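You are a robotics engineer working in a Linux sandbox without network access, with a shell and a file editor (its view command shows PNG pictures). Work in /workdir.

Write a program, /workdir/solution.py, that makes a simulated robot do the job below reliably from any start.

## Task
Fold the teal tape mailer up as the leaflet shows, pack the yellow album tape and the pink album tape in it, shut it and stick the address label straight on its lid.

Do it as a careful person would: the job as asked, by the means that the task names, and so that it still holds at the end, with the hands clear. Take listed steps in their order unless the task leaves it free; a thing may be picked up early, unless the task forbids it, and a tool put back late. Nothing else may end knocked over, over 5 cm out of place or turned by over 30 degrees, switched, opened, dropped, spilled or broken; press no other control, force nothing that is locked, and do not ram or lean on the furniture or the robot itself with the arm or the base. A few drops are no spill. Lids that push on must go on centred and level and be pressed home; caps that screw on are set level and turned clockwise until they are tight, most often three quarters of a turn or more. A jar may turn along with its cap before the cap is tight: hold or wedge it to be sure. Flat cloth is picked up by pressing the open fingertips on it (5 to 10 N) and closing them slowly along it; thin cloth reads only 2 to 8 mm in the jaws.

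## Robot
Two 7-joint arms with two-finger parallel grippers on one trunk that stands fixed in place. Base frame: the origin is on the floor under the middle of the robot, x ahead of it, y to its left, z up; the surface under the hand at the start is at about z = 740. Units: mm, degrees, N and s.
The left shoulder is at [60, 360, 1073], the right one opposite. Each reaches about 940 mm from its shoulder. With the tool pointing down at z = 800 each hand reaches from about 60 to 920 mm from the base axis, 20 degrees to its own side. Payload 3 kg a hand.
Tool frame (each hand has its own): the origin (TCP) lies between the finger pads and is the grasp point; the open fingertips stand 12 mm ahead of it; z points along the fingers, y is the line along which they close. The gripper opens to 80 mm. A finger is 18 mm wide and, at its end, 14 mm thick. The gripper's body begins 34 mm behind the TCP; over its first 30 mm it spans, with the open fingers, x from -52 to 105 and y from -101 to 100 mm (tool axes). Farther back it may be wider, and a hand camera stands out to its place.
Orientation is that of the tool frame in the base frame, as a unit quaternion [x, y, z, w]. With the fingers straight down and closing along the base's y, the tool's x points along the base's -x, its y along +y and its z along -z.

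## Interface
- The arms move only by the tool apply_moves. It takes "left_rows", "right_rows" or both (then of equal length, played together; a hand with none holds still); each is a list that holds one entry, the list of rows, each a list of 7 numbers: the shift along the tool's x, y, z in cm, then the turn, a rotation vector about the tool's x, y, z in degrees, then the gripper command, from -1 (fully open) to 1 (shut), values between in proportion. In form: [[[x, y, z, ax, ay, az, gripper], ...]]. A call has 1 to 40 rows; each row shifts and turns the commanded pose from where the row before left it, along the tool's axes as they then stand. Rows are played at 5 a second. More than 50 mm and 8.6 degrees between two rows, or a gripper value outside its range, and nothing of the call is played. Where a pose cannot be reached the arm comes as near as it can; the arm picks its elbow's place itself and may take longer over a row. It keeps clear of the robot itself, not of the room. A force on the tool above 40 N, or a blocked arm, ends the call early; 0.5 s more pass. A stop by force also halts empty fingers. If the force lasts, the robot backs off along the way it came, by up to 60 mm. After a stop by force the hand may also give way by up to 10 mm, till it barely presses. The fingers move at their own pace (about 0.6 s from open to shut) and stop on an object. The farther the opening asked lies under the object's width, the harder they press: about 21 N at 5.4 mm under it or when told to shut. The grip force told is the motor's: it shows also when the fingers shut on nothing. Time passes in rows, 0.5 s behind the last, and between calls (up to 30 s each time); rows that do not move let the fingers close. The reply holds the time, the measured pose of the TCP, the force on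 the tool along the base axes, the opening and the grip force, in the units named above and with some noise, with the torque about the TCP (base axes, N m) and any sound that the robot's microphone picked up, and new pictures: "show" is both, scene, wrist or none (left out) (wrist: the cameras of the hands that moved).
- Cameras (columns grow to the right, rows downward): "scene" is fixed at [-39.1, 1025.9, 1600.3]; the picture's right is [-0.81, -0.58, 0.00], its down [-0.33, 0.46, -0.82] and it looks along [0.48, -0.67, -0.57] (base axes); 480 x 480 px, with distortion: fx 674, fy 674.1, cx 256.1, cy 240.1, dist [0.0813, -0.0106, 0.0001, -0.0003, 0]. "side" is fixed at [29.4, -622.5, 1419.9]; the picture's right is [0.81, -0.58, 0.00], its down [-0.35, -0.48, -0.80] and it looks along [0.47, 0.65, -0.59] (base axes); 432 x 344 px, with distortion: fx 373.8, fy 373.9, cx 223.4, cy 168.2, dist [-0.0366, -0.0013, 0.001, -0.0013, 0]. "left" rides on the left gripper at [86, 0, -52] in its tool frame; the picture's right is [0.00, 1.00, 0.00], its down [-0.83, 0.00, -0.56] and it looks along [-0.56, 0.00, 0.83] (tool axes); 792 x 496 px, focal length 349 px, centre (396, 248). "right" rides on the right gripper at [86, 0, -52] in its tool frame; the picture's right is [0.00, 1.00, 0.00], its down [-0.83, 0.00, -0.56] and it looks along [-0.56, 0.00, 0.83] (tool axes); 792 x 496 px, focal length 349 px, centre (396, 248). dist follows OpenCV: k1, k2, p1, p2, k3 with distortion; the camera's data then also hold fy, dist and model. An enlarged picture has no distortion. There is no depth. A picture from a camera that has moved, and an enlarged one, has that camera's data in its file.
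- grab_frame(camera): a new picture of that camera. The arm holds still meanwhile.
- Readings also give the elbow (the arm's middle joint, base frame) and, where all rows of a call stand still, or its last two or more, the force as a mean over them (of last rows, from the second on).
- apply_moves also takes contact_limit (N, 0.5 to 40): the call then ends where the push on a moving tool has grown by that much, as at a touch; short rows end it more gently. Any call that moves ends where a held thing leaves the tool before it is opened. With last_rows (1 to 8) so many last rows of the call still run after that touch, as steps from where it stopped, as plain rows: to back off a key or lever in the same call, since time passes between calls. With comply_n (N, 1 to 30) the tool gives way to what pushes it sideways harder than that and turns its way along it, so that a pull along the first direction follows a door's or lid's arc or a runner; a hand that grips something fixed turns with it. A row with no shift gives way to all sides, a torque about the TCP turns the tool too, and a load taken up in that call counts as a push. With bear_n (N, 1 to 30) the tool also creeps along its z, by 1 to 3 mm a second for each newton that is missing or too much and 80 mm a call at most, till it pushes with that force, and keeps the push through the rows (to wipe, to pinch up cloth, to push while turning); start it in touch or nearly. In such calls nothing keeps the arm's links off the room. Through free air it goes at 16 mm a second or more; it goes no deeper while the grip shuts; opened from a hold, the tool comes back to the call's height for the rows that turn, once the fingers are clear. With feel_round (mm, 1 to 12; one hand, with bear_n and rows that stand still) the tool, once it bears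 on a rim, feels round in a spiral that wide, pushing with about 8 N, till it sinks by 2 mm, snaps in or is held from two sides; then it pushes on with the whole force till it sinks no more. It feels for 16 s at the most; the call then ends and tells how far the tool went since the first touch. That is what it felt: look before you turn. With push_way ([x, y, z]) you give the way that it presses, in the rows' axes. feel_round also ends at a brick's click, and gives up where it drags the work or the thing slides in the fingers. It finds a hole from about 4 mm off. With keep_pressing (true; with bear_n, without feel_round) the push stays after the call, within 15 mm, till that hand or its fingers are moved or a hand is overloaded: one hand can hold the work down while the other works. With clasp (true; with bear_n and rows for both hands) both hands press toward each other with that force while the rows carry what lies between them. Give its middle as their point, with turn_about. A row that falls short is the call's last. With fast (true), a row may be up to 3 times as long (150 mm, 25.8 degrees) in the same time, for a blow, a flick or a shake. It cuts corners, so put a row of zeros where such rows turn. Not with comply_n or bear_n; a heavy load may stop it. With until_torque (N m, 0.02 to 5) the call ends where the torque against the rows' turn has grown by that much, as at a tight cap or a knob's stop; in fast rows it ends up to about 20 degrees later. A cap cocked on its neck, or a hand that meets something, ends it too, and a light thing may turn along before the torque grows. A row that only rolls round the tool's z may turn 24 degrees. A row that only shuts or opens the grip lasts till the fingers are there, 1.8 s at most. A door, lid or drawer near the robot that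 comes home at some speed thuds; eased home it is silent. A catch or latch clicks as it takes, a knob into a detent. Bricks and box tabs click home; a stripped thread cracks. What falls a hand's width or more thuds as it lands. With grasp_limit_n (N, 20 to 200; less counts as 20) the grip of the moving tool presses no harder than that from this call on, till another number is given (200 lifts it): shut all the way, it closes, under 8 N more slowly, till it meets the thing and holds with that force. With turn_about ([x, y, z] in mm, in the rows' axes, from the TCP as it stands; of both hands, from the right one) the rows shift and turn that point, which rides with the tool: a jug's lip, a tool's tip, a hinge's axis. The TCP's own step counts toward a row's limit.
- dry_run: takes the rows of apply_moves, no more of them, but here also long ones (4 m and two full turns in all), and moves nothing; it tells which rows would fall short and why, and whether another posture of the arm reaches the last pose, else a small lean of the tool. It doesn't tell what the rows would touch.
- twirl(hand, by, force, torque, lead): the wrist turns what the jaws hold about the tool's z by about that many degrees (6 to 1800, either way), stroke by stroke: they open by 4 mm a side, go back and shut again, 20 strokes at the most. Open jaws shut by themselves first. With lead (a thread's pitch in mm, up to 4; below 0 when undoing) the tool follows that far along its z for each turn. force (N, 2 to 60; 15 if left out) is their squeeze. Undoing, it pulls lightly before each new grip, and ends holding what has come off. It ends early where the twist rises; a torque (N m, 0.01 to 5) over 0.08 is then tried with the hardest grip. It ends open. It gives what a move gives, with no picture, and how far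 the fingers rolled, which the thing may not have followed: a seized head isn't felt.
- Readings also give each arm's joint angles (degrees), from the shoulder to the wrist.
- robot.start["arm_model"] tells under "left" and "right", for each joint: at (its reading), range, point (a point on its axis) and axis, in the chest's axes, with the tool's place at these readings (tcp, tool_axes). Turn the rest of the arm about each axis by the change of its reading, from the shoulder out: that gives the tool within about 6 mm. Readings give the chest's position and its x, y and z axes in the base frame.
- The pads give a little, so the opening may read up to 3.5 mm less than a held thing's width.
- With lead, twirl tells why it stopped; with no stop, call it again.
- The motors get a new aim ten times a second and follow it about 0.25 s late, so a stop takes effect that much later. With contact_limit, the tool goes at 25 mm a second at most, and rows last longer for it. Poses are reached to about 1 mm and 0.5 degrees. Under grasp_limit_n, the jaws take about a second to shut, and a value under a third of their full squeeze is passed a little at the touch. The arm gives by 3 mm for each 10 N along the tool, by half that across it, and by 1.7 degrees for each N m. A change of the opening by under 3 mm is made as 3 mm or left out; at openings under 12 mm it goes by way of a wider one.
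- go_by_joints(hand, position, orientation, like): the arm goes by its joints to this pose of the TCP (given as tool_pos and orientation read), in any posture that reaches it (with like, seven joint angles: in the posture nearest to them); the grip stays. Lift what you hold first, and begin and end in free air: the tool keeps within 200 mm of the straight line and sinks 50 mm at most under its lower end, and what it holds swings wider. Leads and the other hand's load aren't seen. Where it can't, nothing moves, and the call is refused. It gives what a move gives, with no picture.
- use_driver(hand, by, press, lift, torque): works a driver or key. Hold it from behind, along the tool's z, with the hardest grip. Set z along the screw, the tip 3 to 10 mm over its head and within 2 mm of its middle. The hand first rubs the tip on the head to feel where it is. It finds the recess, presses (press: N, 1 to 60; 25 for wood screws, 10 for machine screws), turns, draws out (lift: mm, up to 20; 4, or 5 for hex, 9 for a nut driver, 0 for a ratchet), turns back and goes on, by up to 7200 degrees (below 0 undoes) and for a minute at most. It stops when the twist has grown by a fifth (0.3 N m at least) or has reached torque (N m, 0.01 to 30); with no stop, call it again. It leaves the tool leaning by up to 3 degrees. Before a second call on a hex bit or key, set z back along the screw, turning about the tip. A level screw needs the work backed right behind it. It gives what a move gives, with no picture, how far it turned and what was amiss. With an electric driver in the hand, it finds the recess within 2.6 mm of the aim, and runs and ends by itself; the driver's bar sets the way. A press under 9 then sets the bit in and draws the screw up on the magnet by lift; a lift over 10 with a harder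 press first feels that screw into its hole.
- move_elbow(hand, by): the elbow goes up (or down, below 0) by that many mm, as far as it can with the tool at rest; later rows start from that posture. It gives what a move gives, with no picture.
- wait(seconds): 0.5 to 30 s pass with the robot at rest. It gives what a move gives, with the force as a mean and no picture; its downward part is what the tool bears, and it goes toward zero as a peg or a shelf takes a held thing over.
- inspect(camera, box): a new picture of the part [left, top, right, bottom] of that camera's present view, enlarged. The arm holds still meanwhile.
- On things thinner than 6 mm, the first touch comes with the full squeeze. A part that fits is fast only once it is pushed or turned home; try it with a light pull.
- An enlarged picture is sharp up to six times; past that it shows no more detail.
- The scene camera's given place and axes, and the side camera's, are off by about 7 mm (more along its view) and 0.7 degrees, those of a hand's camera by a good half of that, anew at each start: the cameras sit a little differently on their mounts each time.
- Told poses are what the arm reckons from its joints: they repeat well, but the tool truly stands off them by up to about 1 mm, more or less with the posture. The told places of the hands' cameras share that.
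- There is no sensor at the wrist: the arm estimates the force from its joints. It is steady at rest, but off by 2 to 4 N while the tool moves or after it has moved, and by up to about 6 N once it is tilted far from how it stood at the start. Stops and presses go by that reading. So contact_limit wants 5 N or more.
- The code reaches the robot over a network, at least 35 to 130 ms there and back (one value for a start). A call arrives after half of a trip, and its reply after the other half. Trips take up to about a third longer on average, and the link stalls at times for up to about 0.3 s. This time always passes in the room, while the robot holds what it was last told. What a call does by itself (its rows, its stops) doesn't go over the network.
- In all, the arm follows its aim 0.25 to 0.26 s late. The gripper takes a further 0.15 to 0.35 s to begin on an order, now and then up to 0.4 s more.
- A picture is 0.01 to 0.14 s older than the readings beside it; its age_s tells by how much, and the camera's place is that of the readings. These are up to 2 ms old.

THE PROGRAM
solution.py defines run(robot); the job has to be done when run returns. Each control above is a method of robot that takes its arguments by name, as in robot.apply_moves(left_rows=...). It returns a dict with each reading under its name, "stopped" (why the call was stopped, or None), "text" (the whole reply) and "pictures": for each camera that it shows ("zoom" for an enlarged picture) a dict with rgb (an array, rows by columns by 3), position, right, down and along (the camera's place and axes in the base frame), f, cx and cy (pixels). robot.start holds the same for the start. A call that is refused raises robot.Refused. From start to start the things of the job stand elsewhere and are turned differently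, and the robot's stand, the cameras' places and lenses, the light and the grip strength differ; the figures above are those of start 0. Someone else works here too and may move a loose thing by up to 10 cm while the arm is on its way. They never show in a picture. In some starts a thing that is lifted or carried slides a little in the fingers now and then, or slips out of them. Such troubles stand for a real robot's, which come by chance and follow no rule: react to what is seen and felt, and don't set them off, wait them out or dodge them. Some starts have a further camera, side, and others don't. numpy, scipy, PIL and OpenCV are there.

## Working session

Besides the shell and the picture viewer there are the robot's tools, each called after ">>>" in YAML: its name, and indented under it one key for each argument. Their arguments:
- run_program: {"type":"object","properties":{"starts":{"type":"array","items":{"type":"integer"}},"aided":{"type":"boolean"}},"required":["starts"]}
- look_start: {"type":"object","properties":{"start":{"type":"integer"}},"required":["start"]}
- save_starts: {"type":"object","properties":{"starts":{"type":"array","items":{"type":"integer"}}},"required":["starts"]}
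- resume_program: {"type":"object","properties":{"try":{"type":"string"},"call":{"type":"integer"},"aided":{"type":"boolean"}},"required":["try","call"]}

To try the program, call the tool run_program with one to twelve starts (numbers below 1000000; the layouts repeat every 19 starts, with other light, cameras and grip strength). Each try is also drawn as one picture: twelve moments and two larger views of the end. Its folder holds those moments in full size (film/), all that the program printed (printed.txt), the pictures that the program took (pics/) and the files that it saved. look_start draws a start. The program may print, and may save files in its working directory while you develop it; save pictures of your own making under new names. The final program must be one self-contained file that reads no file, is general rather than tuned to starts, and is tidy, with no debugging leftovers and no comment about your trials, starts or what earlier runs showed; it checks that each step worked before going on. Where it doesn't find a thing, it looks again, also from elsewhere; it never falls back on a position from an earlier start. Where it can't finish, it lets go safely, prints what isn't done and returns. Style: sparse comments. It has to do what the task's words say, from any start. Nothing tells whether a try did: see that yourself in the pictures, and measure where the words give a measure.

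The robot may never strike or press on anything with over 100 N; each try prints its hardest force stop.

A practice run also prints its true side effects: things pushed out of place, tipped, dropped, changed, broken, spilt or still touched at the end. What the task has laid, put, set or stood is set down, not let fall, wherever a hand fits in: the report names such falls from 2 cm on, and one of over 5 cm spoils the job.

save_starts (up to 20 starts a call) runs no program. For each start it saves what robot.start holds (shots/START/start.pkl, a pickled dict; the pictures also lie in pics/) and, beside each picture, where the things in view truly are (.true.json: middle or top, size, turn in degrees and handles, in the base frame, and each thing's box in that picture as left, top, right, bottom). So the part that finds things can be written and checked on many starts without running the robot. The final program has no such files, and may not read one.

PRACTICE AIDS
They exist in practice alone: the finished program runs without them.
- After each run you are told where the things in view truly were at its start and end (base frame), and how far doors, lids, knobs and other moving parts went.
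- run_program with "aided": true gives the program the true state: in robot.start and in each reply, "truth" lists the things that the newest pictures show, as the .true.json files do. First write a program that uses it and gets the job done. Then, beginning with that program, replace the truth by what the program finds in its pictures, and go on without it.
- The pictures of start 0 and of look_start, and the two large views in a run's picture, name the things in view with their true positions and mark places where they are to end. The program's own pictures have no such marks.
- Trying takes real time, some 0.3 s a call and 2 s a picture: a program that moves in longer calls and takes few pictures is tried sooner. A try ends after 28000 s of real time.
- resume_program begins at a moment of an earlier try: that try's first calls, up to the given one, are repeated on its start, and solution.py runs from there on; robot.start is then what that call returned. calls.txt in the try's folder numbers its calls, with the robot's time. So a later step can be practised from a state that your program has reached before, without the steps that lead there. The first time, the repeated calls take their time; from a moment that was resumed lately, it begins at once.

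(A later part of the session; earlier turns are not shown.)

>>> run_program:
  starts: [57,58,59,61,63,65,66,67,68,75,72,64]
  aided: true

```text
start 57: the program ran to its end; ended at 273 s after 116 calls; force stops 0; side effects: none; picture: runs/083_start57/film.png
truly, at the start (base frame, mm): teal tape mailer middle [568.0, 45.0, 741.0], turned -91.0 degrees; yellow album tape middle [468.0, -349.0, 783.0], turned -136.0 degrees; teal tape mailer inside top [572.0, 45.0, 743.0], turned -91.0 degrees; pink album tape middle [516.0, -400.0, 783.0], turned -136.0 degrees; address label middle [470.0, 382.0, 815.0], turned -85.0 degrees; teal tape mailer right inner wall middle [564.0, -141.0, 741.0], turned to 0.0 degrees (shut 90.0, open 0.0); tape holder middle [492.0, -375.0, 751.0], turned -136.0 degrees; teal tape mailer right wall top middle [565.0, -108.0, 741.0], turned to 0.0 degrees (shut 90.0, open 0.0); pickup leaflet middle [776.0, -370.0, 873.0], turned 90.0 degrees; teal tape mailer left inner wall middle [573.0, 231.0, 741.0], turned to 0.0 degrees (shut 90.0, open 0.0); label feeder middle [508.0, 385.0, 777.0], turned -85.0 degrees; teal tape mailer left wall top middle [572.0, 198.0, 741.0], turned to 0.0 degrees (shut 90.0, open 0.0); teal tape mailer right outer wall middle [566.0, -74.0, 741.0], turned to -0.0 degrees (shut 90.0, open 0.0); teal tape mailer left front ear middle [485.0, 156.0, 741.0], turned to -0.0 degrees (shut 90.0, open 0.0); teal tape mailer left outer wall middle [571.0, 164.0, 741.0], turned to -0.0 degrees (shut 90.0, open 0.0); power tube middle [585.0, -507.0, 794.0], turned -90.0 degrees
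truly, at the end (base frame, mm): teal tape mailer middle [439.0, 31.0, 741.0], turned -90.0 degrees; yellow album tape middle [468.0, -349.0, 783.0], turned -136.0 degrees; teal tape mailer inside top [443.0, 31.0, 743.0], turned -90.0 degrees; pink album tape middle [516.0, -400.0, 783.0], turned -136.0 degrees; address label middle [470.0, 382.0, 815.0], turned -85.0 degrees; teal tape mailer left lid wing middle [498.0, 131.0, 858.0], turned to -1.2 degrees (shut 90.0, open 0.0); teal tape mailer tuck flap middle [498.0, 32.0, 939.0], turned to 1.3 degrees (shut 90.0, open 0.0); teal tape mailer left wall top middle [439.0, 117.0, 803.0], turned to 86.1 degrees (shut 90.0, open 0.0); teal tape mailer right lid wing middle [498.0, -68.0, 858.0], turned to -1.4 degrees (shut 90.0, open 0.0); teal tape mailer lid middle [497.0, 32.0, 857.0], turned to -0.4 degrees (shut 90.0, open 0.0); teal tape mailer left outer wall middle [439.0, 120.0, 772.0], turned to 89.6 degrees (shut 90.0, open 0.0); teal tape mailer left front ear middle [408.0, 117.0, 771.0], turned to 89.5 degrees (shut 90.0, open 0.0); teal tape mailer left inner wall middle [439.0, 113.0, 773.0], turned to 93.2 degrees (shut 90.0, open 0.0); teal tape mailer left back ear middle [471.0, 117.0, 771.0], turned to 89.5 degrees (shut 90.0, open 0.0); teal tape mailer right wall top middle [439.0, -54.0, 803.0], turned to 80.1 degrees (shut 90.0, open 0.0); label feeder middle [508.0, 385.0, 777.0], turned -85.0 degrees
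truly, parts that move: teal tape mailer right inner wall turns from 90 (shut) to 0 (open) degrees: 0 at the start, 0 to 119.5 on the way, 99.1 at the end; teal tape mailer right wall top turns from 90 (shut) to 0 (open) degrees: 0 at the start, 0 to 80.2 on the way, 80.1 at the end; teal tape mailer left inner wall turns from 90 (shut) to 0 (open) degrees: 0 at the start, 0 to 111.4 on the way, 93.2 at the end; teal tape mailer left wall top turns from 90 (shut) to 0 (open) degrees: 0 at the start, 0 to 99.2 on the way, 86.1 at the end; teal tape mailer right outer wall turns from 90 (shut) to 0 (open) degrees: -0 at the start, -0.8 to 99.4 on the way, 89.6 at the end; teal tape mailer left front ear turns from 90 (shut) to 0 (open) degrees: -0 at the start, -1 to 152.2 on the way, 89.5 at the end; teal tape mailer left outer wall turns from 90 (shut) to 0 (open) degrees: -0 at the start, -0 to 90.5 on the way, 89.6 at the end; teal tape mailer right front ear turns from 90 (shut) to 0 (open) degrees: -0 at the start, -0 to 141.7 on the way, 89.5 at the end
Trying again: the tapes have been moved.
Trying again: the tapes have been moved.
FAILED the tapes have been moved
fail t267 L(-43,196,325.3) F(-1,1,-0) w79.9 R(50,-407,150.1) F(-2,0,0) w44.9 box(-0,0,1) y-0 t0 lwt=86

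start 58: the program ran to its end; ended at 269 s after 107 calls; force stops 0; side effects: none; picture: runs/083_start58/film.png
truly, at the start (base frame, mm): teal tape mailer middle [542.0, 109.0, 741.0], turned -102.0 degrees; yellow album tape middle [508.0, -342.0, 783.0], turned -42.0 degrees; teal tape mailer inside top [546.0, 108.0, 743.0], turned -102.0 degrees; pink album tape middle [555.0, -289.0, 783.0], turned -42.0 degrees; address label middle [562.0, 399.0, 815.0], turned -76.0 degrees; pickup leaflet middle [776.0, -320.0, 873.0], turned 90.0 degrees; power tube middle [585.0, -457.0, 794.0], turned -90.0 degrees; tape holder middle [531.0, -316.0, 751.0], turned -42.0 degrees; preamp tube middle [520.0, -457.0, 780.0], turned -90.0 degrees; teal tape mailer left front ear middle [480.0, 234.0, 741.0], turned to -0.0 degrees (shut 90.0, open 0.0); rectifier tube middle [585.0, -515.0, 788.0], turned -90.0 degrees; teal tape mailer left outer wall middle [566.0, 226.0, 741.0], turned to -0.0 degrees (shut 90.0, open 0.0); teal tape mailer left wall top middle [573.0, 259.0, 741.0], turned to 0.0 degrees (shut 90.0, open 0.0); teal tape mailer left inner wall middle [579.0, 291.0, 741.0], turned to 0.0 degrees (shut 90.0, open 0.0); label feeder middle [599.0, 407.0, 777.0], turned -76.0 degrees; preamp tube middle [520.0, -515.0, 780.0], turned -90.0 degrees
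truly, at the end (base frame, mm): teal tape mailer middle [432.0, 94.0, 741.0], turned -90.0 degrees; yellow album tape middle [395.0, -65.0, 775.0], turned -98.0 degrees; teal tape mailer inside top [436.0, 94.0, 743.0], turned -90.0 degrees; pink album tape middle [555.0, -289.0, 783.0], turned -42.0 degrees; address label middle [562.0, 399.0, 815.0], turned -76.0 degrees; teal tape mailer left lid wing middle [497.0, 194.0, 858.0], turned to -1.2 degrees (shut 90.0, open 0.0); teal tape mailer tuck flap middle [506.0, 95.0, 938.0], turned to 1.0 degrees (shut 90.0, open 0.0); teal tape mailer right lid wing middle [494.0, -5.0, 858.0], turned to 7.1 degrees (shut 90.0, open 0.0); teal tape mailer left wall top middle [432.0, 180.0, 803.0], turned to 83.1 degrees (shut 90.0, open 0.0); teal tape mailer lid middle [496.0, 95.0, 857.0], turned to -6.4 degrees (shut 90.0, open 0.0); teal tape mailer left outer wall middle [432.0, 183.0, 772.0], turned to 89.6 degrees (shut 90.0, open 0.0); teal tape mailer left front ear middle [401.0, 179.0, 771.0], turned to 89.5 degrees (shut 90.0, open 0.0); teal tape mailer left inner wall middle [432.0, 176.0, 773.0], turned to 96.1 degrees (shut 90.0, open 0.0); teal tape mailer left back ear middle [464.0, 180.0, 771.0], turned to 89.5 degrees (shut 90.0, open 0.0); teal tape mailer right wall top middle [433.0, 9.0, 803.0], turned to 80.5 degrees (shut 90.0, open 0.0); teal tape mailer right outer wall middle [433.0, 6.0, 772.0], turned to 89.6 degrees (shut 90.0, open 0.0)
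truly, parts that move: teal tape mailer left front ear turns from 90 (shut) to 0 (open) degrees: -0 at the start, -0.4 to 152.4 on the way, 89.5 at the end; teal tape mailer left outer wall turns from 90 (shut) to 0 (open) degrees: -0 at the start, -0.1 to 90.4 on the way, 89.6 at the end; teal tape mailer left wall top turns from 90 (shut) to 0 (open) degrees: 0 at the start, 0 to 99.2 on the way, 83.1 at the end; teal tape mailer left inner wall turns from 90 (shut) to 0 (open) degrees: 0 at the start, 0 to 110.6 on the way, 96.1 at the end; teal tape mailer front wall turns from 90 (shut) to 0 (open) degrees: 0 at the start, -31.3 to 92.4 on the way, 90.1 at the end; teal tape mailer right inner wall turns from 90 (shut) to 0 (open) degrees: 0 at the start, 0 to 119.1 on the way, 98.8 at the end; teal tape mailer right front ear turns from 90 (shut) to 0 (open) degrees: -0 at the start, -0 to 143.8 on the way, 89.5 at the end; teal tape mailer right wall top turns from 90 (shut) to 0 (open) degrees: 0 at the start, 0 to 81 on the way, 80.5 at the end
FAILED the tape is not in the right hand
fail t257 L(-42,195,324.8) F(-0,1,-1) w79.8 R(-52,0,143.3) F(-0,-1,-1) w0.0 box(2,-1,1) y-0 t0 lid=-6 liw=96 lwt=83 riw=99 rlw=7 rwt=80

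start 59: the program ran to its end; ended at 277 s after 116 calls; force stops 0; side effects: none; picture: runs/083_start59/film.png
truly, at the start (base frame, mm): teal tape mailer middle [467.0, -25.0, 741.0], turned -100.0 degrees; yellow album tape middle [525.0, -407.0, 783.0], turned 100.0 degrees; teal tape mailer inside top [471.0, -25.0, 743.0], turned -100.0 degrees; pink album tape middle [456.0, -419.0, 783.0], turned 100.0 degrees; address label middle [462.0, 330.0, 815.0], turned -60.0 degrees; teal tape mailer left front ear middle [401.0, 98.0, 741.0], turned to -0.0 degrees (shut 90.0, open 0.0); teal tape mailer front wall middle [381.0, -10.0, 741.0], turned to 0.0 degrees (shut 90.0, open 0.0); teal tape mailer left outer wall middle [487.0, 93.0, 741.0], turned to -0.0 degrees (shut 90.0, open 0.0); teal tape mailer left wall top middle [493.0, 126.0, 741.0], turned to 0.0 degrees (shut 90.0, open 0.0); teal tape mailer right inner wall middle [435.0, -208.0, 741.0], turned to 0.0 degrees (shut 90.0, open 0.0); tape holder middle [490.0, -413.0, 751.0], turned 100.0 degrees; teal tape mailer right wall top middle [441.0, -175.0, 741.0], turned to 0.0 degrees (shut 90.0, open 0.0); teal tape mailer left inner wall middle [498.0, 159.0, 741.0], turned to 0.0 degrees (shut 90.0, open 0.0); teal tape mailer right back ear middle [532.0, -148.0, 741.0], turned to 0.0 degrees (shut 90.0, open 0.0); teal tape mailer left back ear middle [570.0, 69.0, 741.0], turned to 0.0 degrees (shut 90.0, open 0.0); teal tape mailer right outer wall middle [446.0, -142.0, 741.0], turned to -0.0 degrees (shut 90.0, open 0.0)
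truly, at the end (base frame, mm): teal tape mailer middle [439.0, -7.0, 741.0], turned -90.0 degrees; yellow album tape middle [525.0, -407.0, 783.0], turned 100.0 degrees; teal tape mailer inside top [443.0, -7.0, 743.0], turned -90.0 degrees; pink album tape middle [456.0, -419.0, 783.0], turned 100.0 degrees; address label middle [462.0, 330.0, 815.0], turned -60.0 degrees; teal tape mailer left lid wing middle [498.0, 93.0, 858.0], turned to -1.4 degrees (shut 90.0, open 0.0); teal tape mailer tuck flap middle [498.0, -7.0, 939.0], turned to 1.3 degrees (shut 90.0, open 0.0); teal tape mailer right lid wing middle [498.0, -106.0, 858.0], turned to -1.3 degrees (shut 90.0, open 0.0); teal tape mailer left wall top middle [439.0, 78.0, 803.0], turned to 83.2 degrees (shut 90.0, open 0.0); teal tape mailer lid middle [498.0, -7.0, 857.0], turned to -0.3 degrees (shut 90.0, open 0.0); teal tape mailer left outer wall middle [439.0, 82.0, 772.0], turned to 89.6 degrees (shut 90.0, open 0.0); teal tape mailer left front ear middle [408.0, 78.0, 771.0], turned to 89.5 degrees (shut 90.0, open 0.0); teal tape mailer left inner wall middle [439.0, 75.0, 773.0], turned to 96.1 degrees (shut 90.0, open 0.0); teal tape mailer left back ear middle [471.0, 78.0, 771.0], turned to 89.5 degrees (shut 90.0, open 0.0); teal tape mailer right wall top middle [440.0, -92.0, 803.0], turned to 80.1 degrees (shut 90.0, open 0.0); label feeder middle [495.0, 349.0, 777.0], turned -60.0 degrees
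truly, parts that move: teal tape mailer left front ear turns from 90 (shut) to 0 (open) degrees: -0 at the start, -0 to 150.8 on the way, 89.5 at the end; teal tape mailer front wall turns from 90 (shut) to 0 (open) degrees: 0 at the start, -31.1 to 92.4 on the way, 90.2 at the end; teal tape mailer left outer wall turns from 90 (shut) to 0 (open) degrees: -0 at the start, -0 to 90.4 on the way, 89.6 at the end; teal tape mailer left wall top turns from 90 (shut) to 0 (open) degrees: 0 at the start, 0 to 99.1 on the way, 83.2 at the end; teal tape mailer right inner wall turns from 90 (shut) to 0 (open) degrees: 0 at the start, 0 to 119.6 on the way, 99.2 at the end; teal tape mailer right wall top turns from 90 (shut) to 0 (open) degrees: 0 at the start, 0 to 80.4 on the way, 80.1 at the end; teal tape mailer left inner wall turns from 90 (shut) to 0 (open) degrees: 0 at the start, 0 to 112.5 on the way, 96.1 at the end; teal tape mailer right back ear turns from 90 (shut) to 0 (open) degrees: 0 at the start, -0.1 to 132.8 on the way, 89.5 at the end
Trying again: the tapes have been moved.
Trying again: the tapes have been moved.
FAILED the tapes have been moved
fail t269 L(-44,196,325.0) F(-0,-0,1) w79.8 R(35,-408,149.8) F(-0,2,0) w45.0 box(-1,-2,1) y-0 t0

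start 61: the program ran to its end; ended at 270 s after 116 calls; force stops 0; side effects: none; picture: runs/083_start61/film.png
truly, at the start (base frame, mm): teal tape mailer middle [496.0, -76.0, 741.0], turned -85.0 degrees; yellow album tape middle [464.0, -345.0, 783.0], turned 172.0 degrees; teal tape mailer inside top [500.0, -75.0, 743.0], turned -85.0 degrees; pink album tape middle [454.0, -415.0, 783.0], turned 172.0 degrees; address label middle [415.0, 279.0, 815.0], turned -87.0 degrees; teal tape mailer left wall top middle [483.0, 77.0, 741.0], turned to 0.0 degrees (shut 90.0, open 0.0); teal tape mailer left outer wall middle [486.0, 43.0, 741.0], turned to -0.0 degrees (shut 90.0, open 0.0); teal tape mailer left inner wall middle [480.0, 110.0, 741.0], turned to 0.0 degrees (shut 90.0, open 0.0); teal tape mailer left front ear middle [401.0, 27.0, 741.0], turned to -0.0 degrees (shut 90.0, open 0.0); teal tape mailer left back ear middle [572.0, 41.0, 741.0], turned to 0.0 degrees (shut 90.0, open 0.0); power tube middle [535.0, -557.0, 794.0], turned -90.0 degrees; pickup leaflet middle [726.0, -420.0, 873.0], turned 90.0 degrees; label feeder middle [453.0, 281.0, 777.0], turned -87.0 degrees; teal tape mailer front wall middle [409.0, -83.0, 741.0], turned to 0.0 degrees (shut 90.0, open 0.0); preamp tube middle [470.0, -557.0, 780.0], turned -90.0 degrees; teal tape mailer back wall middle [582.0, -69.0, 741.0], turned to -0.0 degrees (shut 90.0, open 0.0)
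truly, at the end (base frame, mm): teal tape mailer middle [439.0, -10.0, 741.0], turned -90.0 degrees; yellow album tape middle [464.0, -345.0, 783.0], turned 172.0 degrees; teal tape mailer inside top [443.0, -10.0, 743.0], turned -90.0 degrees; pink album tape middle [454.0, -415.0, 783.0], turned 172.0 degrees; address label middle [415.0, 279.0, 815.0], turned -87.0 degrees; teal tape mailer left lid wing middle [498.0, 90.0, 858.0], turned to -1.2 degrees (shut 90.0, open 0.0); teal tape mailer tuck flap middle [498.0, -10.0, 939.0], turned to 1.3 degrees (shut 90.0, open 0.0); teal tape mailer right lid wing middle [498.0, -109.0, 858.0], turned to -1.2 degrees (shut 90.0, open 0.0); teal tape mailer left wall top middle [439.0, 75.0, 803.0], turned to 83.0 degrees (shut 90.0, open 0.0); teal tape mailer lid middle [497.0, -10.0, 857.0], turned to -0.3 degrees (shut 90.0, open 0.0); label feeder middle [453.0, 281.0, 777.0], turned -87.0 degrees; teal tape mailer left outer wall middle [439.0, 79.0, 772.0], turned to 89.6 degrees (shut 90.0, open 0.0); teal tape mailer left front ear middle [408.0, 75.0, 771.0], turned to 89.5 degrees (shut 90.0, open 0.0); teal tape mailer left inner wall middle [439.0, 72.0, 773.0], turned to 96.3 degrees (shut 90.0, open 0.0); teal tape mailer left back ear middle [471.0, 75.0, 771.0], turned to 89.5 degrees (shut 90.0, open 0.0); teal tape mailer right wall top middle [439.0, -95.0, 803.0], turned to 79.9 degrees (shut 90.0, open 0.0)
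truly, parts that move: teal tape mailer left wall top turns from 90 (shut) to 0 (open) degrees: 0 at the start, 0 to 99.1 on the way, 83 at the end; teal tape mailer left outer wall turns from 90 (shut) to 0 (open) degrees: -0 at the start, -0 to 90.4 on the way, 89.6 at the end; teal tape mailer left inner wall turns from 90 (shut) to 0 (open) degrees: 0 at the start, 0 to 110.3 on the way, 96.3 at the end; teal tape mailer left front ear turns from 90 (shut) to 0 (open) degrees: -0 at the start, -0 to 152.7 on the way, 89.5 at the end; teal tape mailer left back ear turns from 90 (shut) to 0 (open) degrees: 0 at the start, 0 to 130.8 on the way, 89.5 at the end; teal tape mailer front wall turns from 90 (shut) to 0 (open) degrees: 0 at the start, -31.8 to 92.4 on the way, 90.2 at the end; teal tape mailer back wall turns from 90 (shut) to 0 (open) degrees: -0 at the start, -0 to 136.6 on the way, 89.3 at the end; teal tape mailer right front ear turns from 90 (shut) to 0 (open) degrees: -0 at the start, -0 to 144.2 on the way, 89.5 at the end
Trying again: the tapes have been moved.
Trying again: the tapes have been moved.
FAILED the tapes have been moved
fail t265 L(-45,194,324.8) F(1,0,2) w79.9 R(20,-371,149.8) F(-0,-1,-1) w44.9 box(-2,-1,1) y-0 t0 lwt=83

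start 63: the program ran to its end; ended at 278 s after 116 calls; force stops 0; side effects: none; picture: runs/083_start63/film.png
truly, at the start (base frame, mm): teal tape mailer middle [533.0, 39.0, 741.0], turned -119.0 degrees; yellow album tape middle [592.0, -276.0, 783.0], turned 160.0 degrees; teal tape mailer inside top [536.0, 37.0, 743.0], turned -119.0 degrees; pink album tape middle [568.0, -341.0, 783.0], turned 160.0 degrees; address label middle [482.0, 345.0, 815.0], turned -93.0 degrees; teal tape mailer right inner wall middle [442.0, -124.0, 741.0], turned to 0.0 degrees (shut 90.0, open 0.0); tape holder middle [580.0, -308.0, 751.0], turned 160.0 degrees; teal tape mailer right wall top middle [458.0, -95.0, 741.0], turned to 0.0 degrees (shut 90.0, open 0.0); teal tape mailer right back ear middle [554.0, -99.0, 741.0], turned to 0.0 degrees (shut 90.0, open 0.0); teal tape mailer right outer wall middle [475.0, -65.0, 741.0], turned to -0.0 degrees (shut 90.0, open 0.0); teal tape mailer right lid wing middle [635.0, -133.0, 741.0], turned to 0.0 degrees (shut 90.0, open 0.0); teal tape mailer left front ear middle [512.0, 176.0, 741.0], turned to -0.0 degrees (shut 90.0, open 0.0); teal tape mailer right front ear middle [404.0, -16.0, 741.0], turned to -0.0 degrees (shut 90.0, open 0.0); teal tape mailer front wall middle [457.0, 81.0, 741.0], turned to 0.0 degrees (shut 90.0, open 0.0); teal tape mailer left outer wall middle [591.0, 142.0, 741.0], turned to -0.0 degrees (shut 90.0, open 0.0); teal tape mailer left wall top middle [607.0, 172.0, 741.0], turned to 0.0 degrees (shut 90.0, open 0.0)
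truly, at the end (base frame, mm): teal tape mailer middle [440.0, 39.0, 741.0], turned -90.0 degrees; yellow album tape middle [592.0, -276.0, 783.0], turned 160.0 degrees; teal tape mailer inside top [444.0, 39.0, 743.0], turned -90.0 degrees; pink album tape middle [568.0, -341.0, 783.0], turned 160.0 degrees; address label middle [482.0, 345.0, 815.0], turned -93.0 degrees; teal tape mailer left lid wing middle [505.0, 139.0, 857.0], turned to -0.9 degrees (shut 90.0, open 0.0); teal tape mailer tuck flap middle [517.0, 39.0, 938.0], turned to 0.9 degrees (shut 90.0, open 0.0); teal tape mailer left wall top middle [440.0, 124.0, 803.0], turned to 85.2 degrees (shut 90.0, open 0.0); teal tape mailer right lid wing middle [504.0, -60.0, 858.0], turned to 6.3 degrees (shut 90.0, open 0.0); teal tape mailer lid middle [505.0, 39.0, 857.0], turned to -7.6 degrees (shut 90.0, open 0.0); teal tape mailer left outer wall middle [440.0, 127.0, 772.0], turned to 89.6 degrees (shut 90.0, open 0.0); teal tape mailer left front ear middle [408.0, 124.0, 771.0], turned to 89.5 degrees (shut 90.0, open 0.0); teal tape mailer left inner wall middle [440.0, 120.0, 773.0], turned to 94.1 degrees (shut 90.0, open 0.0); teal tape mailer left back ear middle [472.0, 124.0, 771.0], turned to 89.5 degrees (shut 90.0, open 0.0); teal tape mailer right wall top middle [441.0, -46.0, 803.0], turned to 80.1 degrees (shut 90.0, open 0.0); label feeder middle [520.0, 343.0, 777.0], turned -93.0 degrees
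truly, parts that move: teal tape mailer right inner wall turns from 90 (shut) to 0 (open) degrees: 0 at the start, 0 to 118 on the way, 99.1 at the end; teal tape mailer right wall top turns from 90 (shut) to 0 (open) degrees: 0 at the start, 0 to 80.2 on the way, 80.1 at the end; teal tape mailer right back ear turns from 90 (shut) to 0 (open) degrees: 0 at the start, -0.2 to 129.9 on the way, 89.5 at the end; teal tape mailer right outer wall turns from 90 (shut) to 0 (open) degrees: -0 at the start, -0.9 to 100.3 on the way, 89.6 at the end; teal tape mailer right lid wing turns from 90 (shut) to 0 (open) degrees: 0 at the start, 0 to 6.3 on the way, 6.3 at the end; teal tape mailer left front ear turns from 90 (shut) to 0 (open) degrees: -0 at the start, -2.5 to 152.4 on the way, 89.5 at the end; teal tape mailer right front ear turns from 90 (shut) to 0 (open) degrees: -0 at the start, -0 to 141.7 on the way, 89.5 at the end; teal tape mailer front wall turns from 90 (shut) to 0 (open) degrees: 0 at the start, -31.8 to 92.4 on the way, 90 at the end
Trying again: the tapes have been moved.
Trying again: the tapes have been moved.
FAILED the tapes have been moved
fail t269 L(-44,195,325.1) F(-2,-2,1) w79.4 R(104,-348,149.3) F(-3,0,-0) w44.8 box(0,-0,1) y-0 t0 lwt=85 rlw=6 rwt=80

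start 65: the program ran to its end; ended at 481 s after 197 calls; force stops 0; side effects: none; picture: runs/083_start65/film.png
truly, at the start (base frame, mm): teal tape mailer middle [416.0, -14.0, 741.0], turned -74.0 degrees; yellow album tape middle [494.0, -341.0, 783.0], turned 144.0 degrees; teal tape mailer inside top [420.0, -12.0, 743.0], turned -74.0 degrees; pink album tape middle [452.0, -398.0, 783.0], turned 144.0 degrees; address label middle [394.0, 393.0, 815.0], turned -93.0 degrees; teal tape mailer left lid wing middle [555.0, 129.0, 741.0], turned to 0.0 degrees (shut 90.0, open 0.0); teal tape mailer left back ear middle [468.0, 115.0, 741.0], turned to 0.0 degrees (shut 90.0, open 0.0); teal tape mailer lid middle [582.0, 33.0, 741.0], turned to -0.0 degrees (shut 90.0, open 0.0); teal tape mailer left wall top middle [374.0, 134.0, 741.0], turned to 0.0 degrees (shut 90.0, open 0.0); teal tape mailer left outer wall middle [384.0, 101.0, 741.0], turned to -0.0 degrees (shut 90.0, open 0.0); teal tape mailer left inner wall middle [365.0, 166.0, 741.0], turned to 0.0 degrees (shut 90.0, open 0.0); teal tape mailer back wall middle [500.0, 10.0, 741.0], turned to -0.0 degrees (shut 90.0, open 0.0); pickup leaflet middle [726.0, -370.0, 873.0], turned 90.0 degrees; teal tape mailer tuck flap middle [660.0, 55.0, 741.0], turned to -0.0 degrees (shut 90.0, open 0.0); mailer leaflet middle [695.0, 379.0, 873.0], turned -95.0 degrees; tape holder middle [473.0, -369.0, 751.0], turned 144.0 degrees
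truly, at the end (base frame, mm): teal tape mailer middle [440.0, 14.0, 741.0], turned -90.0 degrees; yellow album tape middle [448.0, 14.0, 751.0], turned 89.0 degrees; teal tape mailer inside top [444.0, 14.0, 743.0], turned -90.0 degrees; pink album tape middle [445.0, 19.0, 768.0], turned 88.0 degrees; address label middle [439.0, -5.0, 802.0], turned -90.0 degrees; teal tape mailer left wall top middle [439.0, 99.0, 803.0], turned to 84.9 degrees (shut 90.0, open 0.0); teal tape mailer right wall top middle [440.0, -71.0, 803.0], turned to 81.1 degrees (shut 90.0, open 0.0); label feeder middle [432.0, 391.0, 777.0], turned -93.0 degrees; teal tape mailer left outer wall middle [439.0, 103.0, 772.0], turned to 89.6 degrees (shut 90.0, open 0.0); teal tape mailer left front ear middle [408.0, 99.0, 771.0], turned to 89.5 degrees (shut 90.0, open 0.0); teal tape mailer left lid wing middle [440.0, 88.0, 778.0], turned to 97.0 degrees (shut 90.0, open 0.0); teal tape mailer left inner wall middle [439.0, 96.0, 773.0], turned to 94.4 degrees (shut 90.0, open 0.0); teal tape mailer right outer wall middle [440.0, -74.0, 772.0], turned to 89.6 degrees (shut 90.0, open 0.0); teal tape mailer right front ear middle [408.0, -71.0, 771.0], turned to 89.5 degrees (shut 90.0, open 0.0); teal tape mailer right lid wing middle [441.0, -61.0, 778.0], turned to 95.6 degrees (shut 90.0, open 0.0); teal tape mailer right inner wall middle [440.0, -67.0, 774.0], turned to 98.2 degrees (shut 90.0, open 0.0)
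truly, parts that move: teal tape mailer left lid wing turns from 90 (shut) to 0 (open) degrees: 0 at the start, -6.3 to 167.1 on the way, 97 at the end; teal tape mailer left back ear turns from 90 (shut) to 0 (open) degrees: 0 at the start, 0 to 133.7 on the way, 89.5 at the end; teal tape mailer lid turns from 90 (shut) to 0 (open) degrees: -0 at the start, -3.6 to 91.5 on the way, 91.5 at the end; teal tape mailer left wall top turns from 90 (shut) to 0 (open) degrees: 0 at the start, 0 to 99.2 on the way, 84.9 at the end; teal tape mailer left outer wall turns from 90 (shut) to 0 (open) degrees: -0 at the start, -0 to 90.4 on the way, 89.6 at the end; teal tape mailer left inner wall turns from 90 (shut) to 0 (open) degrees: 0 at the start, 0 to 111.3 on the way, 94.4 at the end; teal tape mailer back wall turns from 90 (shut) to 0 (open) degrees: -0 at the start, -0 to 136.5 on the way, 90.9 at the end; teal tape mailer tuck flap turns from 90 (shut) to 0 (open) degrees: -0 at the start, -0.5 to 107.4 on the way, 88.1 at the end
end t480 box(1,0,1) y-0 t0 liw=94 llw=97 lwt=85 riw=98 rlw=96 rwt=81 ~A(0,-19,62)y-90t2 ~P(6,5,28)y88t0 ~Y(9,0,11)y89t0

start 66: the program ran to its end; ended at 424 s after 177 calls; force stops 1, the hardest at 40 N; side effects: none; picture: runs/083_start66/film.png
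truly, at the start (base frame, mm): teal tape mailer middle [352.0, -17.0, 741.0], turned -101.0 degrees; yellow album tape middle [461.0, -409.0, 783.0], turned 2.0 degrees; teal tape mailer inside top [355.0, -18.0, 743.0], turned -101.0 degrees; pink album tape middle [458.0, -339.0, 783.0], turned 2.0 degrees; address label middle [395.0, 273.0, 815.0], turned -90.0 degrees; tape holder middle [460.0, -374.0, 751.0], turned 2.0 degrees; teal tape mailer right lid wing middle [502.0, -149.0, 741.0], turned to 0.0 degrees (shut 90.0, open 0.0); teal tape mailer right back ear middle [414.0, -142.0, 741.0], turned to 0.0 degrees (shut 90.0, open 0.0); mailer leaflet middle [635.0, 331.0, 873.0], turned -84.0 degrees; teal tape mailer right inner wall middle [315.0, -200.0, 741.0], turned to 0.0 degrees (shut 90.0, open 0.0); teal tape mailer left lid wing middle [541.0, 46.0, 741.0], turned to 0.0 degrees (shut 90.0, open 0.0); pickup leaflet middle [676.0, -420.0, 873.0], turned 90.0 degrees; teal tape mailer right wall top middle [321.0, -167.0, 741.0], turned to 0.0 degrees (shut 90.0, open 0.0); teal tape mailer right outer wall middle [328.0, -134.0, 741.0], turned to -0.0 degrees (shut 90.0, open 0.0); blue pole magnet middle [815.0, 105.0, 759.0], turned 90.0 degrees; blue pole magnet middle [815.0, 78.0, 759.0], turned 90.0 degrees
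truly, at the end (base frame, mm): teal tape mailer middle [438.0, -35.0, 741.0], turned -85.0 degrees; yellow album tape middle [447.0, -33.0, 751.0], turned 92.0 degrees; teal tape mailer inside top [442.0, -35.0, 743.0], turned -85.0 degrees; pink album tape middle [421.0, -33.0, 768.0], turned 97.0 degrees; address label middle [395.0, 273.0, 815.0], turned -90.0 degrees; teal tape mailer left lid wing middle [428.0, 39.0, 817.0], turned to 96.0 degrees (shut 90.0, open 0.0); teal tape mailer left wall top middle [430.0, 50.0, 803.0], turned to 84.2 degrees (shut 90.0, open 0.0); teal tape mailer right lid wing middle [442.0, -110.0, 817.0], turned to 95.8 degrees (shut 90.0, open 0.0); label feeder middle [433.0, 273.0, 777.0], turned -90.0 degrees; teal tape mailer tuck flap middle [378.0, -41.0, 866.0], turned to 35.5 degrees (shut 90.0, open 0.0); teal tape mailer right wall top middle [446.0, -120.0, 803.0], turned to 79.2 degrees (shut 90.0, open 0.0); teal tape mailer lid middle [449.0, -34.0, 834.0], turned to 53.2 degrees (shut 90.0, open 0.0); teal tape mailer left outer wall middle [430.0, 53.0, 772.0], turned to 89.6 degrees (shut 90.0, open 0.0); teal tape mailer left inner wall middle [431.0, 46.0, 773.0], turned to 95.1 degrees (shut 90.0, open 0.0); teal tape mailer left front ear middle [400.0, 47.0, 770.0], turned to 89.5 degrees (shut 90.0, open 0.0); teal tape mailer right front ear middle [415.0, -123.0, 770.0], turned to 89.5 degrees (shut 90.0, open 0.0)
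truly, parts that move: teal tape mailer right lid wing turns from 90 (shut) to 0 (open) degrees: 0 at the start, 0 to 166.8 on the way, 95.8 at the end; teal tape mailer right back ear turns from 90 (shut) to 0 (open) degrees: 0 at the start, -0.2 to 133.4 on the way, 89.5 at the end; teal tape mailer right inner wall turns from 90 (shut) to 0 (open) degrees: 0 at the start, 0 to 119.4 on the way, 100 at the end; teal tape mailer left lid wing turns from 90 (shut) to 0 (open) degrees: 0 at the start, -6.9 to 166.1 on the way, 96 at the end; teal tape mailer right wall top turns from 90 (shut) to 0 (open) degrees: 0 at the start, 0 to 80.6 on the way, 79.2 at the end; teal tape mailer right outer wall turns from 90 (shut) to 0 (open) degrees: -0 at the start, -0.8 to 101 on the way, 89.7 at the end; teal tape mailer left inner wall turns from 90 (shut) to 0 (open) degrees: 0 at the start, 0 to 110.6 on the way, 95.1 at the end; teal tape mailer left wall top turns from 90 (shut) to 0 (open) degrees: 0 at the start, 0 to 99 on the way, 84.2 at the end
FAILED the mailer is not to be seen
fail t422 L(-22,235,325.0) F(1,0,-2) w80.0 R(-22,-235,325.2) F(0,-2,2) w79.7 box(21,6,1) y5 t0 lid=53 liw=95 llw=96 lwt=84 rlw=96 rwt=79 tuck=36 ~P(4,8,28)y97t0 ~Y(30,8,11)y92t0

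start 67: the program ran to its end; ended at 236 s after 86 calls; force stops 1, the hardest at 40 N; side effects: none; picture: runs/083_start67/film.png
truly, at the start (base frame, mm): teal tape mailer middle [535.0, -75.0, 741.0], turned -73.0 degrees; yellow album tape middle [633.0, -379.0, 783.0], turned 94.0 degrees; teal tape mailer inside top [539.0, -74.0, 743.0], turned -73.0 degrees; pink album tape middle [563.0, -385.0, 783.0], turned 94.0 degrees; address label middle [546.0, 353.0, 815.0], turned -122.0 degrees; teal tape mailer left wall top middle [491.0, 71.0, 741.0], turned to 0.0 degrees (shut 90.0, open 0.0); teal tape mailer left outer wall middle [501.0, 39.0, 741.0], turned to -0.0 degrees (shut 90.0, open 0.0); teal tape mailer left inner wall middle [482.0, 103.0, 741.0], turned to 0.0 degrees (shut 90.0, open 0.0); teal tape mailer left front ear middle [422.0, 5.0, 741.0], turned to -0.0 degrees (shut 90.0, open 0.0); teal tape mailer left back ear middle [586.0, 55.0, 741.0], turned to 0.0 degrees (shut 90.0, open 0.0); teal tape mailer front wall middle [452.0, -100.0, 741.0], turned to 0.0 degrees (shut 90.0, open 0.0); tape holder middle [598.0, -382.0, 751.0], turned 94.0 degrees; teal tape mailer back wall middle [619.0, -50.0, 741.0], turned to -0.0 degrees (shut 90.0, open 0.0); teal tape mailer left lid wing middle [672.0, 70.0, 741.0], turned to 0.0 degrees (shut 90.0, open 0.0); teal tape mailer right inner wall middle [589.0, -254.0, 741.0], turned to 0.0 degrees (shut 90.0, open 0.0); teal tape mailer right wall top middle [580.0, -222.0, 741.0], turned to 0.0 degrees (shut 90.0, open 0.0)
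truly, at the end (base frame, mm): teal tape mailer middle [473.0, -40.0, 741.0], turned -95.0 degrees; yellow album tape middle [633.0, -379.0, 783.0], turned 94.0 degrees; teal tape mailer inside top [477.0, -40.0, 743.0], turned -95.0 degrees; pink album tape middle [563.0, -385.0, 783.0], turned 94.0 degrees; address label middle [546.0, 353.0, 815.0], turned -122.0 degrees; teal tape mailer right lid wing middle [563.0, -147.0, 850.0], turned to 8.6 degrees (shut 90.0, open 0.0); teal tape mailer right inner wall middle [465.0, -135.0, 809.0], turned to 68.3 degrees (shut 90.0, open 0.0); teal tape mailer right wall top middle [463.0, -163.0, 795.0], turned to 36.4 degrees (shut 90.0, open 0.0); teal tape mailer left lid wing middle [583.0, 51.0, 849.0], turned to -1.4 degrees (shut 90.0, open 0.0); teal tape mailer right front ear middle [411.0, -125.0, 780.0], turned to 78.7 degrees (shut 90.0, open 0.0); teal tape mailer left front ear middle [408.0, 76.0, 765.0], turned to -1.3 degrees (shut 90.0, open 0.0); teal tape mailer right outer wall middle [464.0, -146.0, 766.0], turned to 54.4 degrees (shut 90.0, open 0.0); teal tape mailer tuck flap middle [610.0, -51.0, 921.0], turned to 1.0 degrees (shut 90.0, open 0.0); teal tape mailer left inner wall middle [488.0, 146.0, 743.0], turned to 0.8 degrees (shut 90.0, open 0.0); teal tape mailer right back ear middle [508.0, -134.0, 777.0], turned to 77.0 degrees (shut 90.0, open 0.0); teal tape mailer left wall top middle [486.0, 113.0, 742.0], turned to 1.0 degrees (shut 90.0, open 0.0)
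truly, parts that move: teal tape mailer left wall top turns from 90 (shut) to 0 (open) degrees: 0 at the start, 0 to 1 on the way, 1 at the end; teal tape mailer left outer wall turns from 90 (shut) to 0 (open) degrees: -0 at the start, -0.1 to 2.6 on the way, 0.5 at the end; teal tape mailer left inner wall turns from 90 (shut) to 0 (open) degrees: 0 at the start, 0 to 0.8 on the way, 0.8 at the end; teal tape mailer left front ear turns from 90 (shut) to 0 (open) degrees: -0 at the start, -1.8 to -0 on the way, -1.3 at the end; teal tape mailer left back ear turns from 90 (shut) to 0 (open) degrees: 0 at the start, 0 to 130.6 on the way, 73.3 at the end; teal tape mailer front wall turns from 90 (shut) to 0 (open) degrees: 0 at the start, -30.7 to 92.5 on the way, 89.8 at the end; teal tape mailer back wall turns from 90 (shut) to 0 (open) degrees: -0 at the start, -0 to 136.2 on the way, 81.3 at the end; teal tape mailer left lid wing turns from 90 (shut) to 0 (open) degrees: 0 at the start, -6.1 to 1.3 on the way, -1.4 at the end
FAILED the tabs of the right wall are not home
fail t227 L(-57,70,22.8) F(-1,3,-3) w2.9 R(1,-79,23.9) F(0,-4,0) w22.6 box(-1,0,2) y0 t0 bw=81 lbe=73 lfe=-2 riw=105 rwt=59

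start 68: the program ran to its end; ended at 125 s after 54 calls; force stops 4, the hardest at 51 N; side effects: none; picture: runs/083_start68/film.png
truly, at the start (base frame, mm): teal tape mailer middle [433.0, 53.0, 741.0], turned -90.0 degrees; yellow album tape middle [542.0, -268.0, 783.0], turned 139.0 degrees; teal tape mailer inside top [437.0, 53.0, 743.0], turned -90.0 degrees; pink album tape middle [496.0, -321.0, 783.0], turned 139.0 degrees; address label middle [489.0, 433.0, 815.0], turned -112.0 degrees; pickup leaflet middle [726.0, -320.0, 873.0], turned 90.0 degrees; teal tape mailer left back ear middle [519.0, 162.0, 741.0], turned to 0.0 degrees (shut 90.0, open 0.0); teal tape mailer left wall top middle [434.0, 206.0, 741.0], turned to 0.0 degrees (shut 90.0, open 0.0); teal tape mailer left outer wall middle [434.0, 172.0, 741.0], turned to -0.0 degrees (shut 90.0, open 0.0); teal tape mailer left inner wall middle [434.0, 239.0, 741.0], turned to 0.0 degrees (shut 90.0, open 0.0); teal tape mailer left lid wing middle [607.0, 152.0, 741.0], turned to 0.0 degrees (shut 90.0, open 0.0); teal tape mailer back wall middle [520.0, 53.0, 741.0], turned to -0.0 degrees (shut 90.0, open 0.0); teal tape mailer left front ear middle [348.0, 163.0, 741.0], turned to -0.0 degrees (shut 90.0, open 0.0); tape holder middle [519.0, -294.0, 751.0], turned 139.0 degrees; power tube middle [535.0, -457.0, 794.0], turned -90.0 degrees; teal tape mailer lid middle [606.0, 52.0, 741.0], turned to -0.0 degrees (shut 90.0, open 0.0)
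truly, at the end (base frame, mm): teal tape mailer middle [463.0, -83.0, 749.0], turned -87.0 degrees; yellow album tape middle [584.0, -319.0, 783.0], turned 145.0 degrees; teal tape mailer inside top [468.0, -83.0, 750.0], turned -87.0 degrees; pink album tape middle [544.0, -376.0, 783.0], turned 145.0 degrees; address label middle [489.0, 433.0, 815.0], turned -112.0 degrees; teal tape mailer front wall middle [392.0, -87.0, 783.0], turned to 51.2 degrees (shut 90.0, open 0.0); teal tape mailer left front ear middle [386.0, 23.0, 782.0], turned to -0.0 degrees (shut 90.0, open 0.0); teal tape mailer left outer wall middle [457.0, 36.0, 749.0], turned to 0.4 degrees (shut 90.0, open 0.0); teal tape mailer left wall top middle [455.0, 70.0, 750.0], turned to 0.1 degrees (shut 90.0, open 0.0); teal tape mailer right front ear middle [399.0, -197.0, 782.0], turned to 0.0 degrees (shut 90.0, open 0.0); teal tape mailer left inner wall middle [453.0, 103.0, 750.0], turned to 0.0 degrees (shut 90.0, open 0.0); teal tape mailer left back ear middle [542.0, 31.0, 743.0], turned to 1.3 degrees (shut 90.0, open 0.0); teal tape mailer back wall middle [550.0, -78.0, 742.0], turned to 9.2 degrees (shut 90.0, open 0.0); teal tape mailer right outer wall middle [470.0, -202.0, 749.0], turned to 0.3 degrees (shut 90.0, open 0.0); teal tape mailer right back ear middle [555.0, -188.0, 742.0], turned to 0.1 degrees (shut 90.0, open 0.0); teal tape mailer right wall top middle [472.0, -236.0, 750.0], turned to -0.2 degrees (shut 90.0, open 0.0)
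truly, parts that move: teal tape mailer left back ear turns from 90 (shut) to 0 (open) degrees: 0 at the start, 0 to 1.3 on the way, 1.3 at the end; teal tape mailer left wall top turns from 90 (shut) to 0 (open) degrees: 0 at the start, 0 to 0.1 on the way, 0.1 at the end; teal tape mailer left outer wall turns from 90 (shut) to 0 (open) degrees: -0 at the start, -0 to 0.8 on the way, 0.4 at the end; teal tape mailer left inner wall turns from 90 (shut) to 0 (open) degrees: 0 at the start, 0 to 0 on the way, 0 at the end; teal tape mailer left lid wing turns from 90 (shut) to 0 (open) degrees: 0 at the start, 0 to 0.1 on the way, 0.1 at the end; teal tape mailer back wall turns from 90 (shut) to 0 (open) degrees: -0 at the start, -0 to 30 on the way, 9.2 at the end; teal tape mailer left front ear turns from 90 (shut) to 0 (open) degrees: -0 at the start, -0 to -0 on the way, -0 at the end; teal tape mailer lid turns from 90 (shut) to 0 (open) degrees: -0 at the start, -0.4 to 6.6 on the way, -0.4 at the end
Trying again: the front wall is not in the left hand.
FAILED stopped in row 9 (right hand): the force on the tool passed its limit at 43 N (the readings are from after the stop) (hand on the other arm); the commanded pose is now the measured one
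fail t120 L(-57,193,30.9) F(-0,5,2) w2.6 R(60,139,150.6) F(1,-4,1) w79.5 box(5,143,2) y7 t0 bw=8

start 75: the program ran to its end; ended at 232 s after 86 calls; force stops 0; side effects: none; picture: runs/083_start75/film.png
truly, at the start (base frame, mm): teal tape mailer middle [437.0, -33.0, 741.0], turned -88.0 degrees; yellow album tape middle [592.0, -350.0, 783.0], turned 69.0 degrees; teal tape mailer inside top [441.0, -33.0, 743.0], turned -88.0 degrees; pink album tape middle [527.0, -325.0, 783.0], turned 69.0 degrees; address label middle [462.0, 344.0, 815.0], turned -112.0 degrees; tape holder middle [560.0, -337.0, 751.0], turned 69.0 degrees; teal tape mailer right inner wall middle [445.0, -219.0, 741.0], turned to 0.0 degrees (shut 90.0, open 0.0); teal tape mailer right wall top middle [443.0, -186.0, 741.0], turned to 0.0 degrees (shut 90.0, open 0.0); teal tape mailer right back ear middle [527.0, -139.0, 741.0], turned to 0.0 degrees (shut 90.0, open 0.0); teal tape mailer right outer wall middle [442.0, -152.0, 741.0], turned to -0.0 degrees (shut 90.0, open 0.0); teal tape mailer right lid wing middle [614.0, -125.0, 741.0], turned to 0.0 degrees (shut 90.0, open 0.0); teal tape mailer left back ear middle [518.0, 80.0, 741.0], turned to 0.0 degrees (shut 90.0, open 0.0); teal tape mailer left wall top middle [430.0, 120.0, 741.0], turned to 0.0 degrees (shut 90.0, open 0.0); teal tape mailer left outer wall middle [432.0, 86.0, 741.0], turned to -0.0 degrees (shut 90.0, open 0.0); teal tape mailer left inner wall middle [429.0, 153.0, 741.0], turned to 0.0 degrees (shut 90.0, open 0.0); teal tape mailer left lid wing middle [606.0, 74.0, 741.0], turned to 0.0 degrees (shut 90.0, open 0.0)
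truly, at the end (base frame, mm): teal tape mailer middle [386.0, 9.0, 794.0], turned -92.0 degrees; yellow album tape middle [592.0, -350.0, 783.0], turned 69.0 degrees; teal tape mailer inside top [389.0, 9.0, 791.0], turned -92.0 degrees; pink album tape middle [527.0, -325.0, 783.0], turned 69.0 degrees; address label middle [462.0, 344.0, 815.0], turned -112.0 degrees; teal tape mailer left front ear middle [385.0, 119.0, 871.0], turned to 1.3 degrees (shut 90.0, open 0.0); teal tape mailer right front ear middle [399.0, -81.0, 858.0], turned to 79.5 degrees (shut 90.0, open 0.0); teal tape mailer left inner wall middle [394.0, 195.0, 796.0], turned to 1.1 degrees (shut 90.0, open 0.0); teal tape mailer left wall top middle [392.0, 162.0, 795.0], turned to 1.1 degrees (shut 90.0, open 0.0); teal tape mailer right wall top middle [432.0, -116.0, 814.0], turned to 34.0 degrees (shut 90.0, open 0.0); teal tape mailer right inner wall middle [446.0, -89.0, 819.0], turned to 70.3 degrees (shut 90.0, open 0.0); teal tape mailer left outer wall middle [390.0, 128.0, 795.0], turned to 1.0 degrees (shut 90.0, open 0.0); teal tape mailer front wall middle [381.0, 9.0, 872.0], turned to 54.4 degrees (shut 90.0, open 0.0); teal tape mailer right outer wall middle [406.0, -98.0, 803.0], turned to 54.5 degrees (shut 90.0, open 0.0); label feeder middle [497.0, 329.0, 777.0], turned -112.0 degrees; teal tape mailer left back ear middle [438.0, 99.0, 767.0], turned to 74.6 degrees (shut 90.0, open 0.0)
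truly, parts that move: teal tape mailer right inner wall turns from 90 (shut) to 0 (open) degrees: 0 at the start, 0 to 121 on the way, 70.3 at the end; teal tape mailer right wall top turns from 90 (shut) to 0 (open) degrees: 0 at the start, 0 to 68.9 on the way, 34 at the end; teal tape mailer right back ear turns from 90 (shut) to 0 (open) degrees: 0 at the start, -0.2 to 131.2 on the way, 74.3 at the end; teal tape mailer right outer wall turns from 90 (shut) to 0 (open) degrees: -0 at the start, -0.9 to 101 on the way, 54.5 at the end; teal tape mailer right lid wing turns from 90 (shut) to 0 (open) degrees: 0 at the start, 0 to 5.7 on the way, 5.7 at the end; teal tape mailer left back ear turns from 90 (shut) to 0 (open) degrees: 0 at the start, 0 to 133.8 on the way, 74.6 at the end; teal tape mailer left wall top turns from 90 (shut) to 0 (open) degrees: 0 at the start, 0 to 1.1 on the way, 1.1 at the end; teal tape mailer left outer wall turns from 90 (shut) to 0 (open) degrees: -0 at the start, -0 to 2.2 on the way, 1 at the end
FAILED the tabs of the right wall are not home
fail t219 L(-57,72,22.9) F(-4,6,2) w2.8 R(2,-81,24.2) F(1,-8,1) w13.9 box(1,3,2) y1 t0 bw=81 lbe=75 riw=119 rwt=56

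start 72: the program ran to its end; ended at 307 s after 122 calls; force stops 2, the hardest at 40 N; side effects: none; picture: runs/083_start72/film.png
truly, at the start (base frame, mm): teal tape mailer middle [386.0, -57.0, 741.0], turned -97.0 degrees; yellow album tape middle [417.0, -445.0, 783.0], turned 135.0 degrees; teal tape mailer inside top [390.0, -57.0, 743.0], turned -97.0 degrees; pink album tape middle [367.0, -494.0, 783.0], turned 135.0 degrees; address label middle [274.0, 281.0, 815.0], turned -69.0 degrees; teal tape mailer left lid wing middle [570.0, 21.0, 741.0], turned to 0.0 degrees (shut 90.0, open 0.0); teal tape mailer left back ear middle [485.0, 42.0, 741.0], turned to 0.0 degrees (shut 90.0, open 0.0); teal tape mailer lid middle [558.0, -78.0, 741.0], turned to -0.0 degrees (shut 90.0, open 0.0); teal tape mailer tuck flap middle [639.0, -88.0, 741.0], turned to -0.0 degrees (shut 90.0, open 0.0); blue pole magnet middle [765.0, 28.0, 759.0], turned 90.0 degrees; blue pole magnet middle [765.0, 55.0, 759.0], turned 90.0 degrees; red pole magnet middle [765.0, 1.0, 759.0], turned 90.0 degrees; red pole magnet middle [765.0, 82.0, 759.0], turned 90.0 degrees; mailer leaflet middle [595.0, 274.0, 873.0], turned -88.0 degrees; blue pole magnet middle [765.0, 109.0, 759.0], turned 90.0 degrees; teal tape mailer back wall middle [473.0, -67.0, 741.0], turned to -0.0 degrees (shut 90.0, open 0.0)
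truly, at the end (base frame, mm): teal tape mailer middle [363.0, 2.0, 741.0], turned -90.0 degrees; yellow album tape middle [417.0, -445.0, 783.0], turned 135.0 degrees; teal tape mailer inside top [367.0, 2.0, 743.0], turned -90.0 degrees; pink album tape middle [367.0, -494.0, 783.0], turned 135.0 degrees; address label middle [274.0, 281.0, 815.0], turned -69.0 degrees; teal tape mailer tuck flap middle [423.0, 2.0, 939.0], turned to 0.9 degrees (shut 90.0, open 0.0); teal tape mailer left lid wing middle [422.0, 102.0, 858.0], turned to -1.4 degrees (shut 90.0, open 0.0); teal tape mailer lid middle [421.0, 2.0, 857.0], turned to -0.6 degrees (shut 90.0, open 0.0); teal tape mailer left wall top middle [363.0, 88.0, 803.0], turned to 85.3 degrees (shut 90.0, open 0.0); teal tape mailer left back ear middle [394.0, 88.0, 771.0], turned to 89.5 degrees (shut 90.0, open 0.0); teal tape mailer left outer wall middle [363.0, 91.0, 772.0], turned to 89.6 degrees (shut 90.0, open 0.0); teal tape mailer left inner wall middle [363.0, 84.0, 773.0], turned to 94.0 degrees (shut 90.0, open 0.0); teal tape mailer right lid wing middle [422.0, -97.0, 858.0], turned to -1.3 degrees (shut 90.0, open 0.0); teal tape mailer left front ear middle [331.0, 88.0, 771.0], turned to 89.5 degrees (shut 90.0, open 0.0); teal tape mailer back wall middle [420.0, 2.0, 772.0], turned to 89.4 degrees (shut 90.0, open 0.0); mailer leaflet middle [595.0, 274.0, 873.0], turned -88.0 degrees
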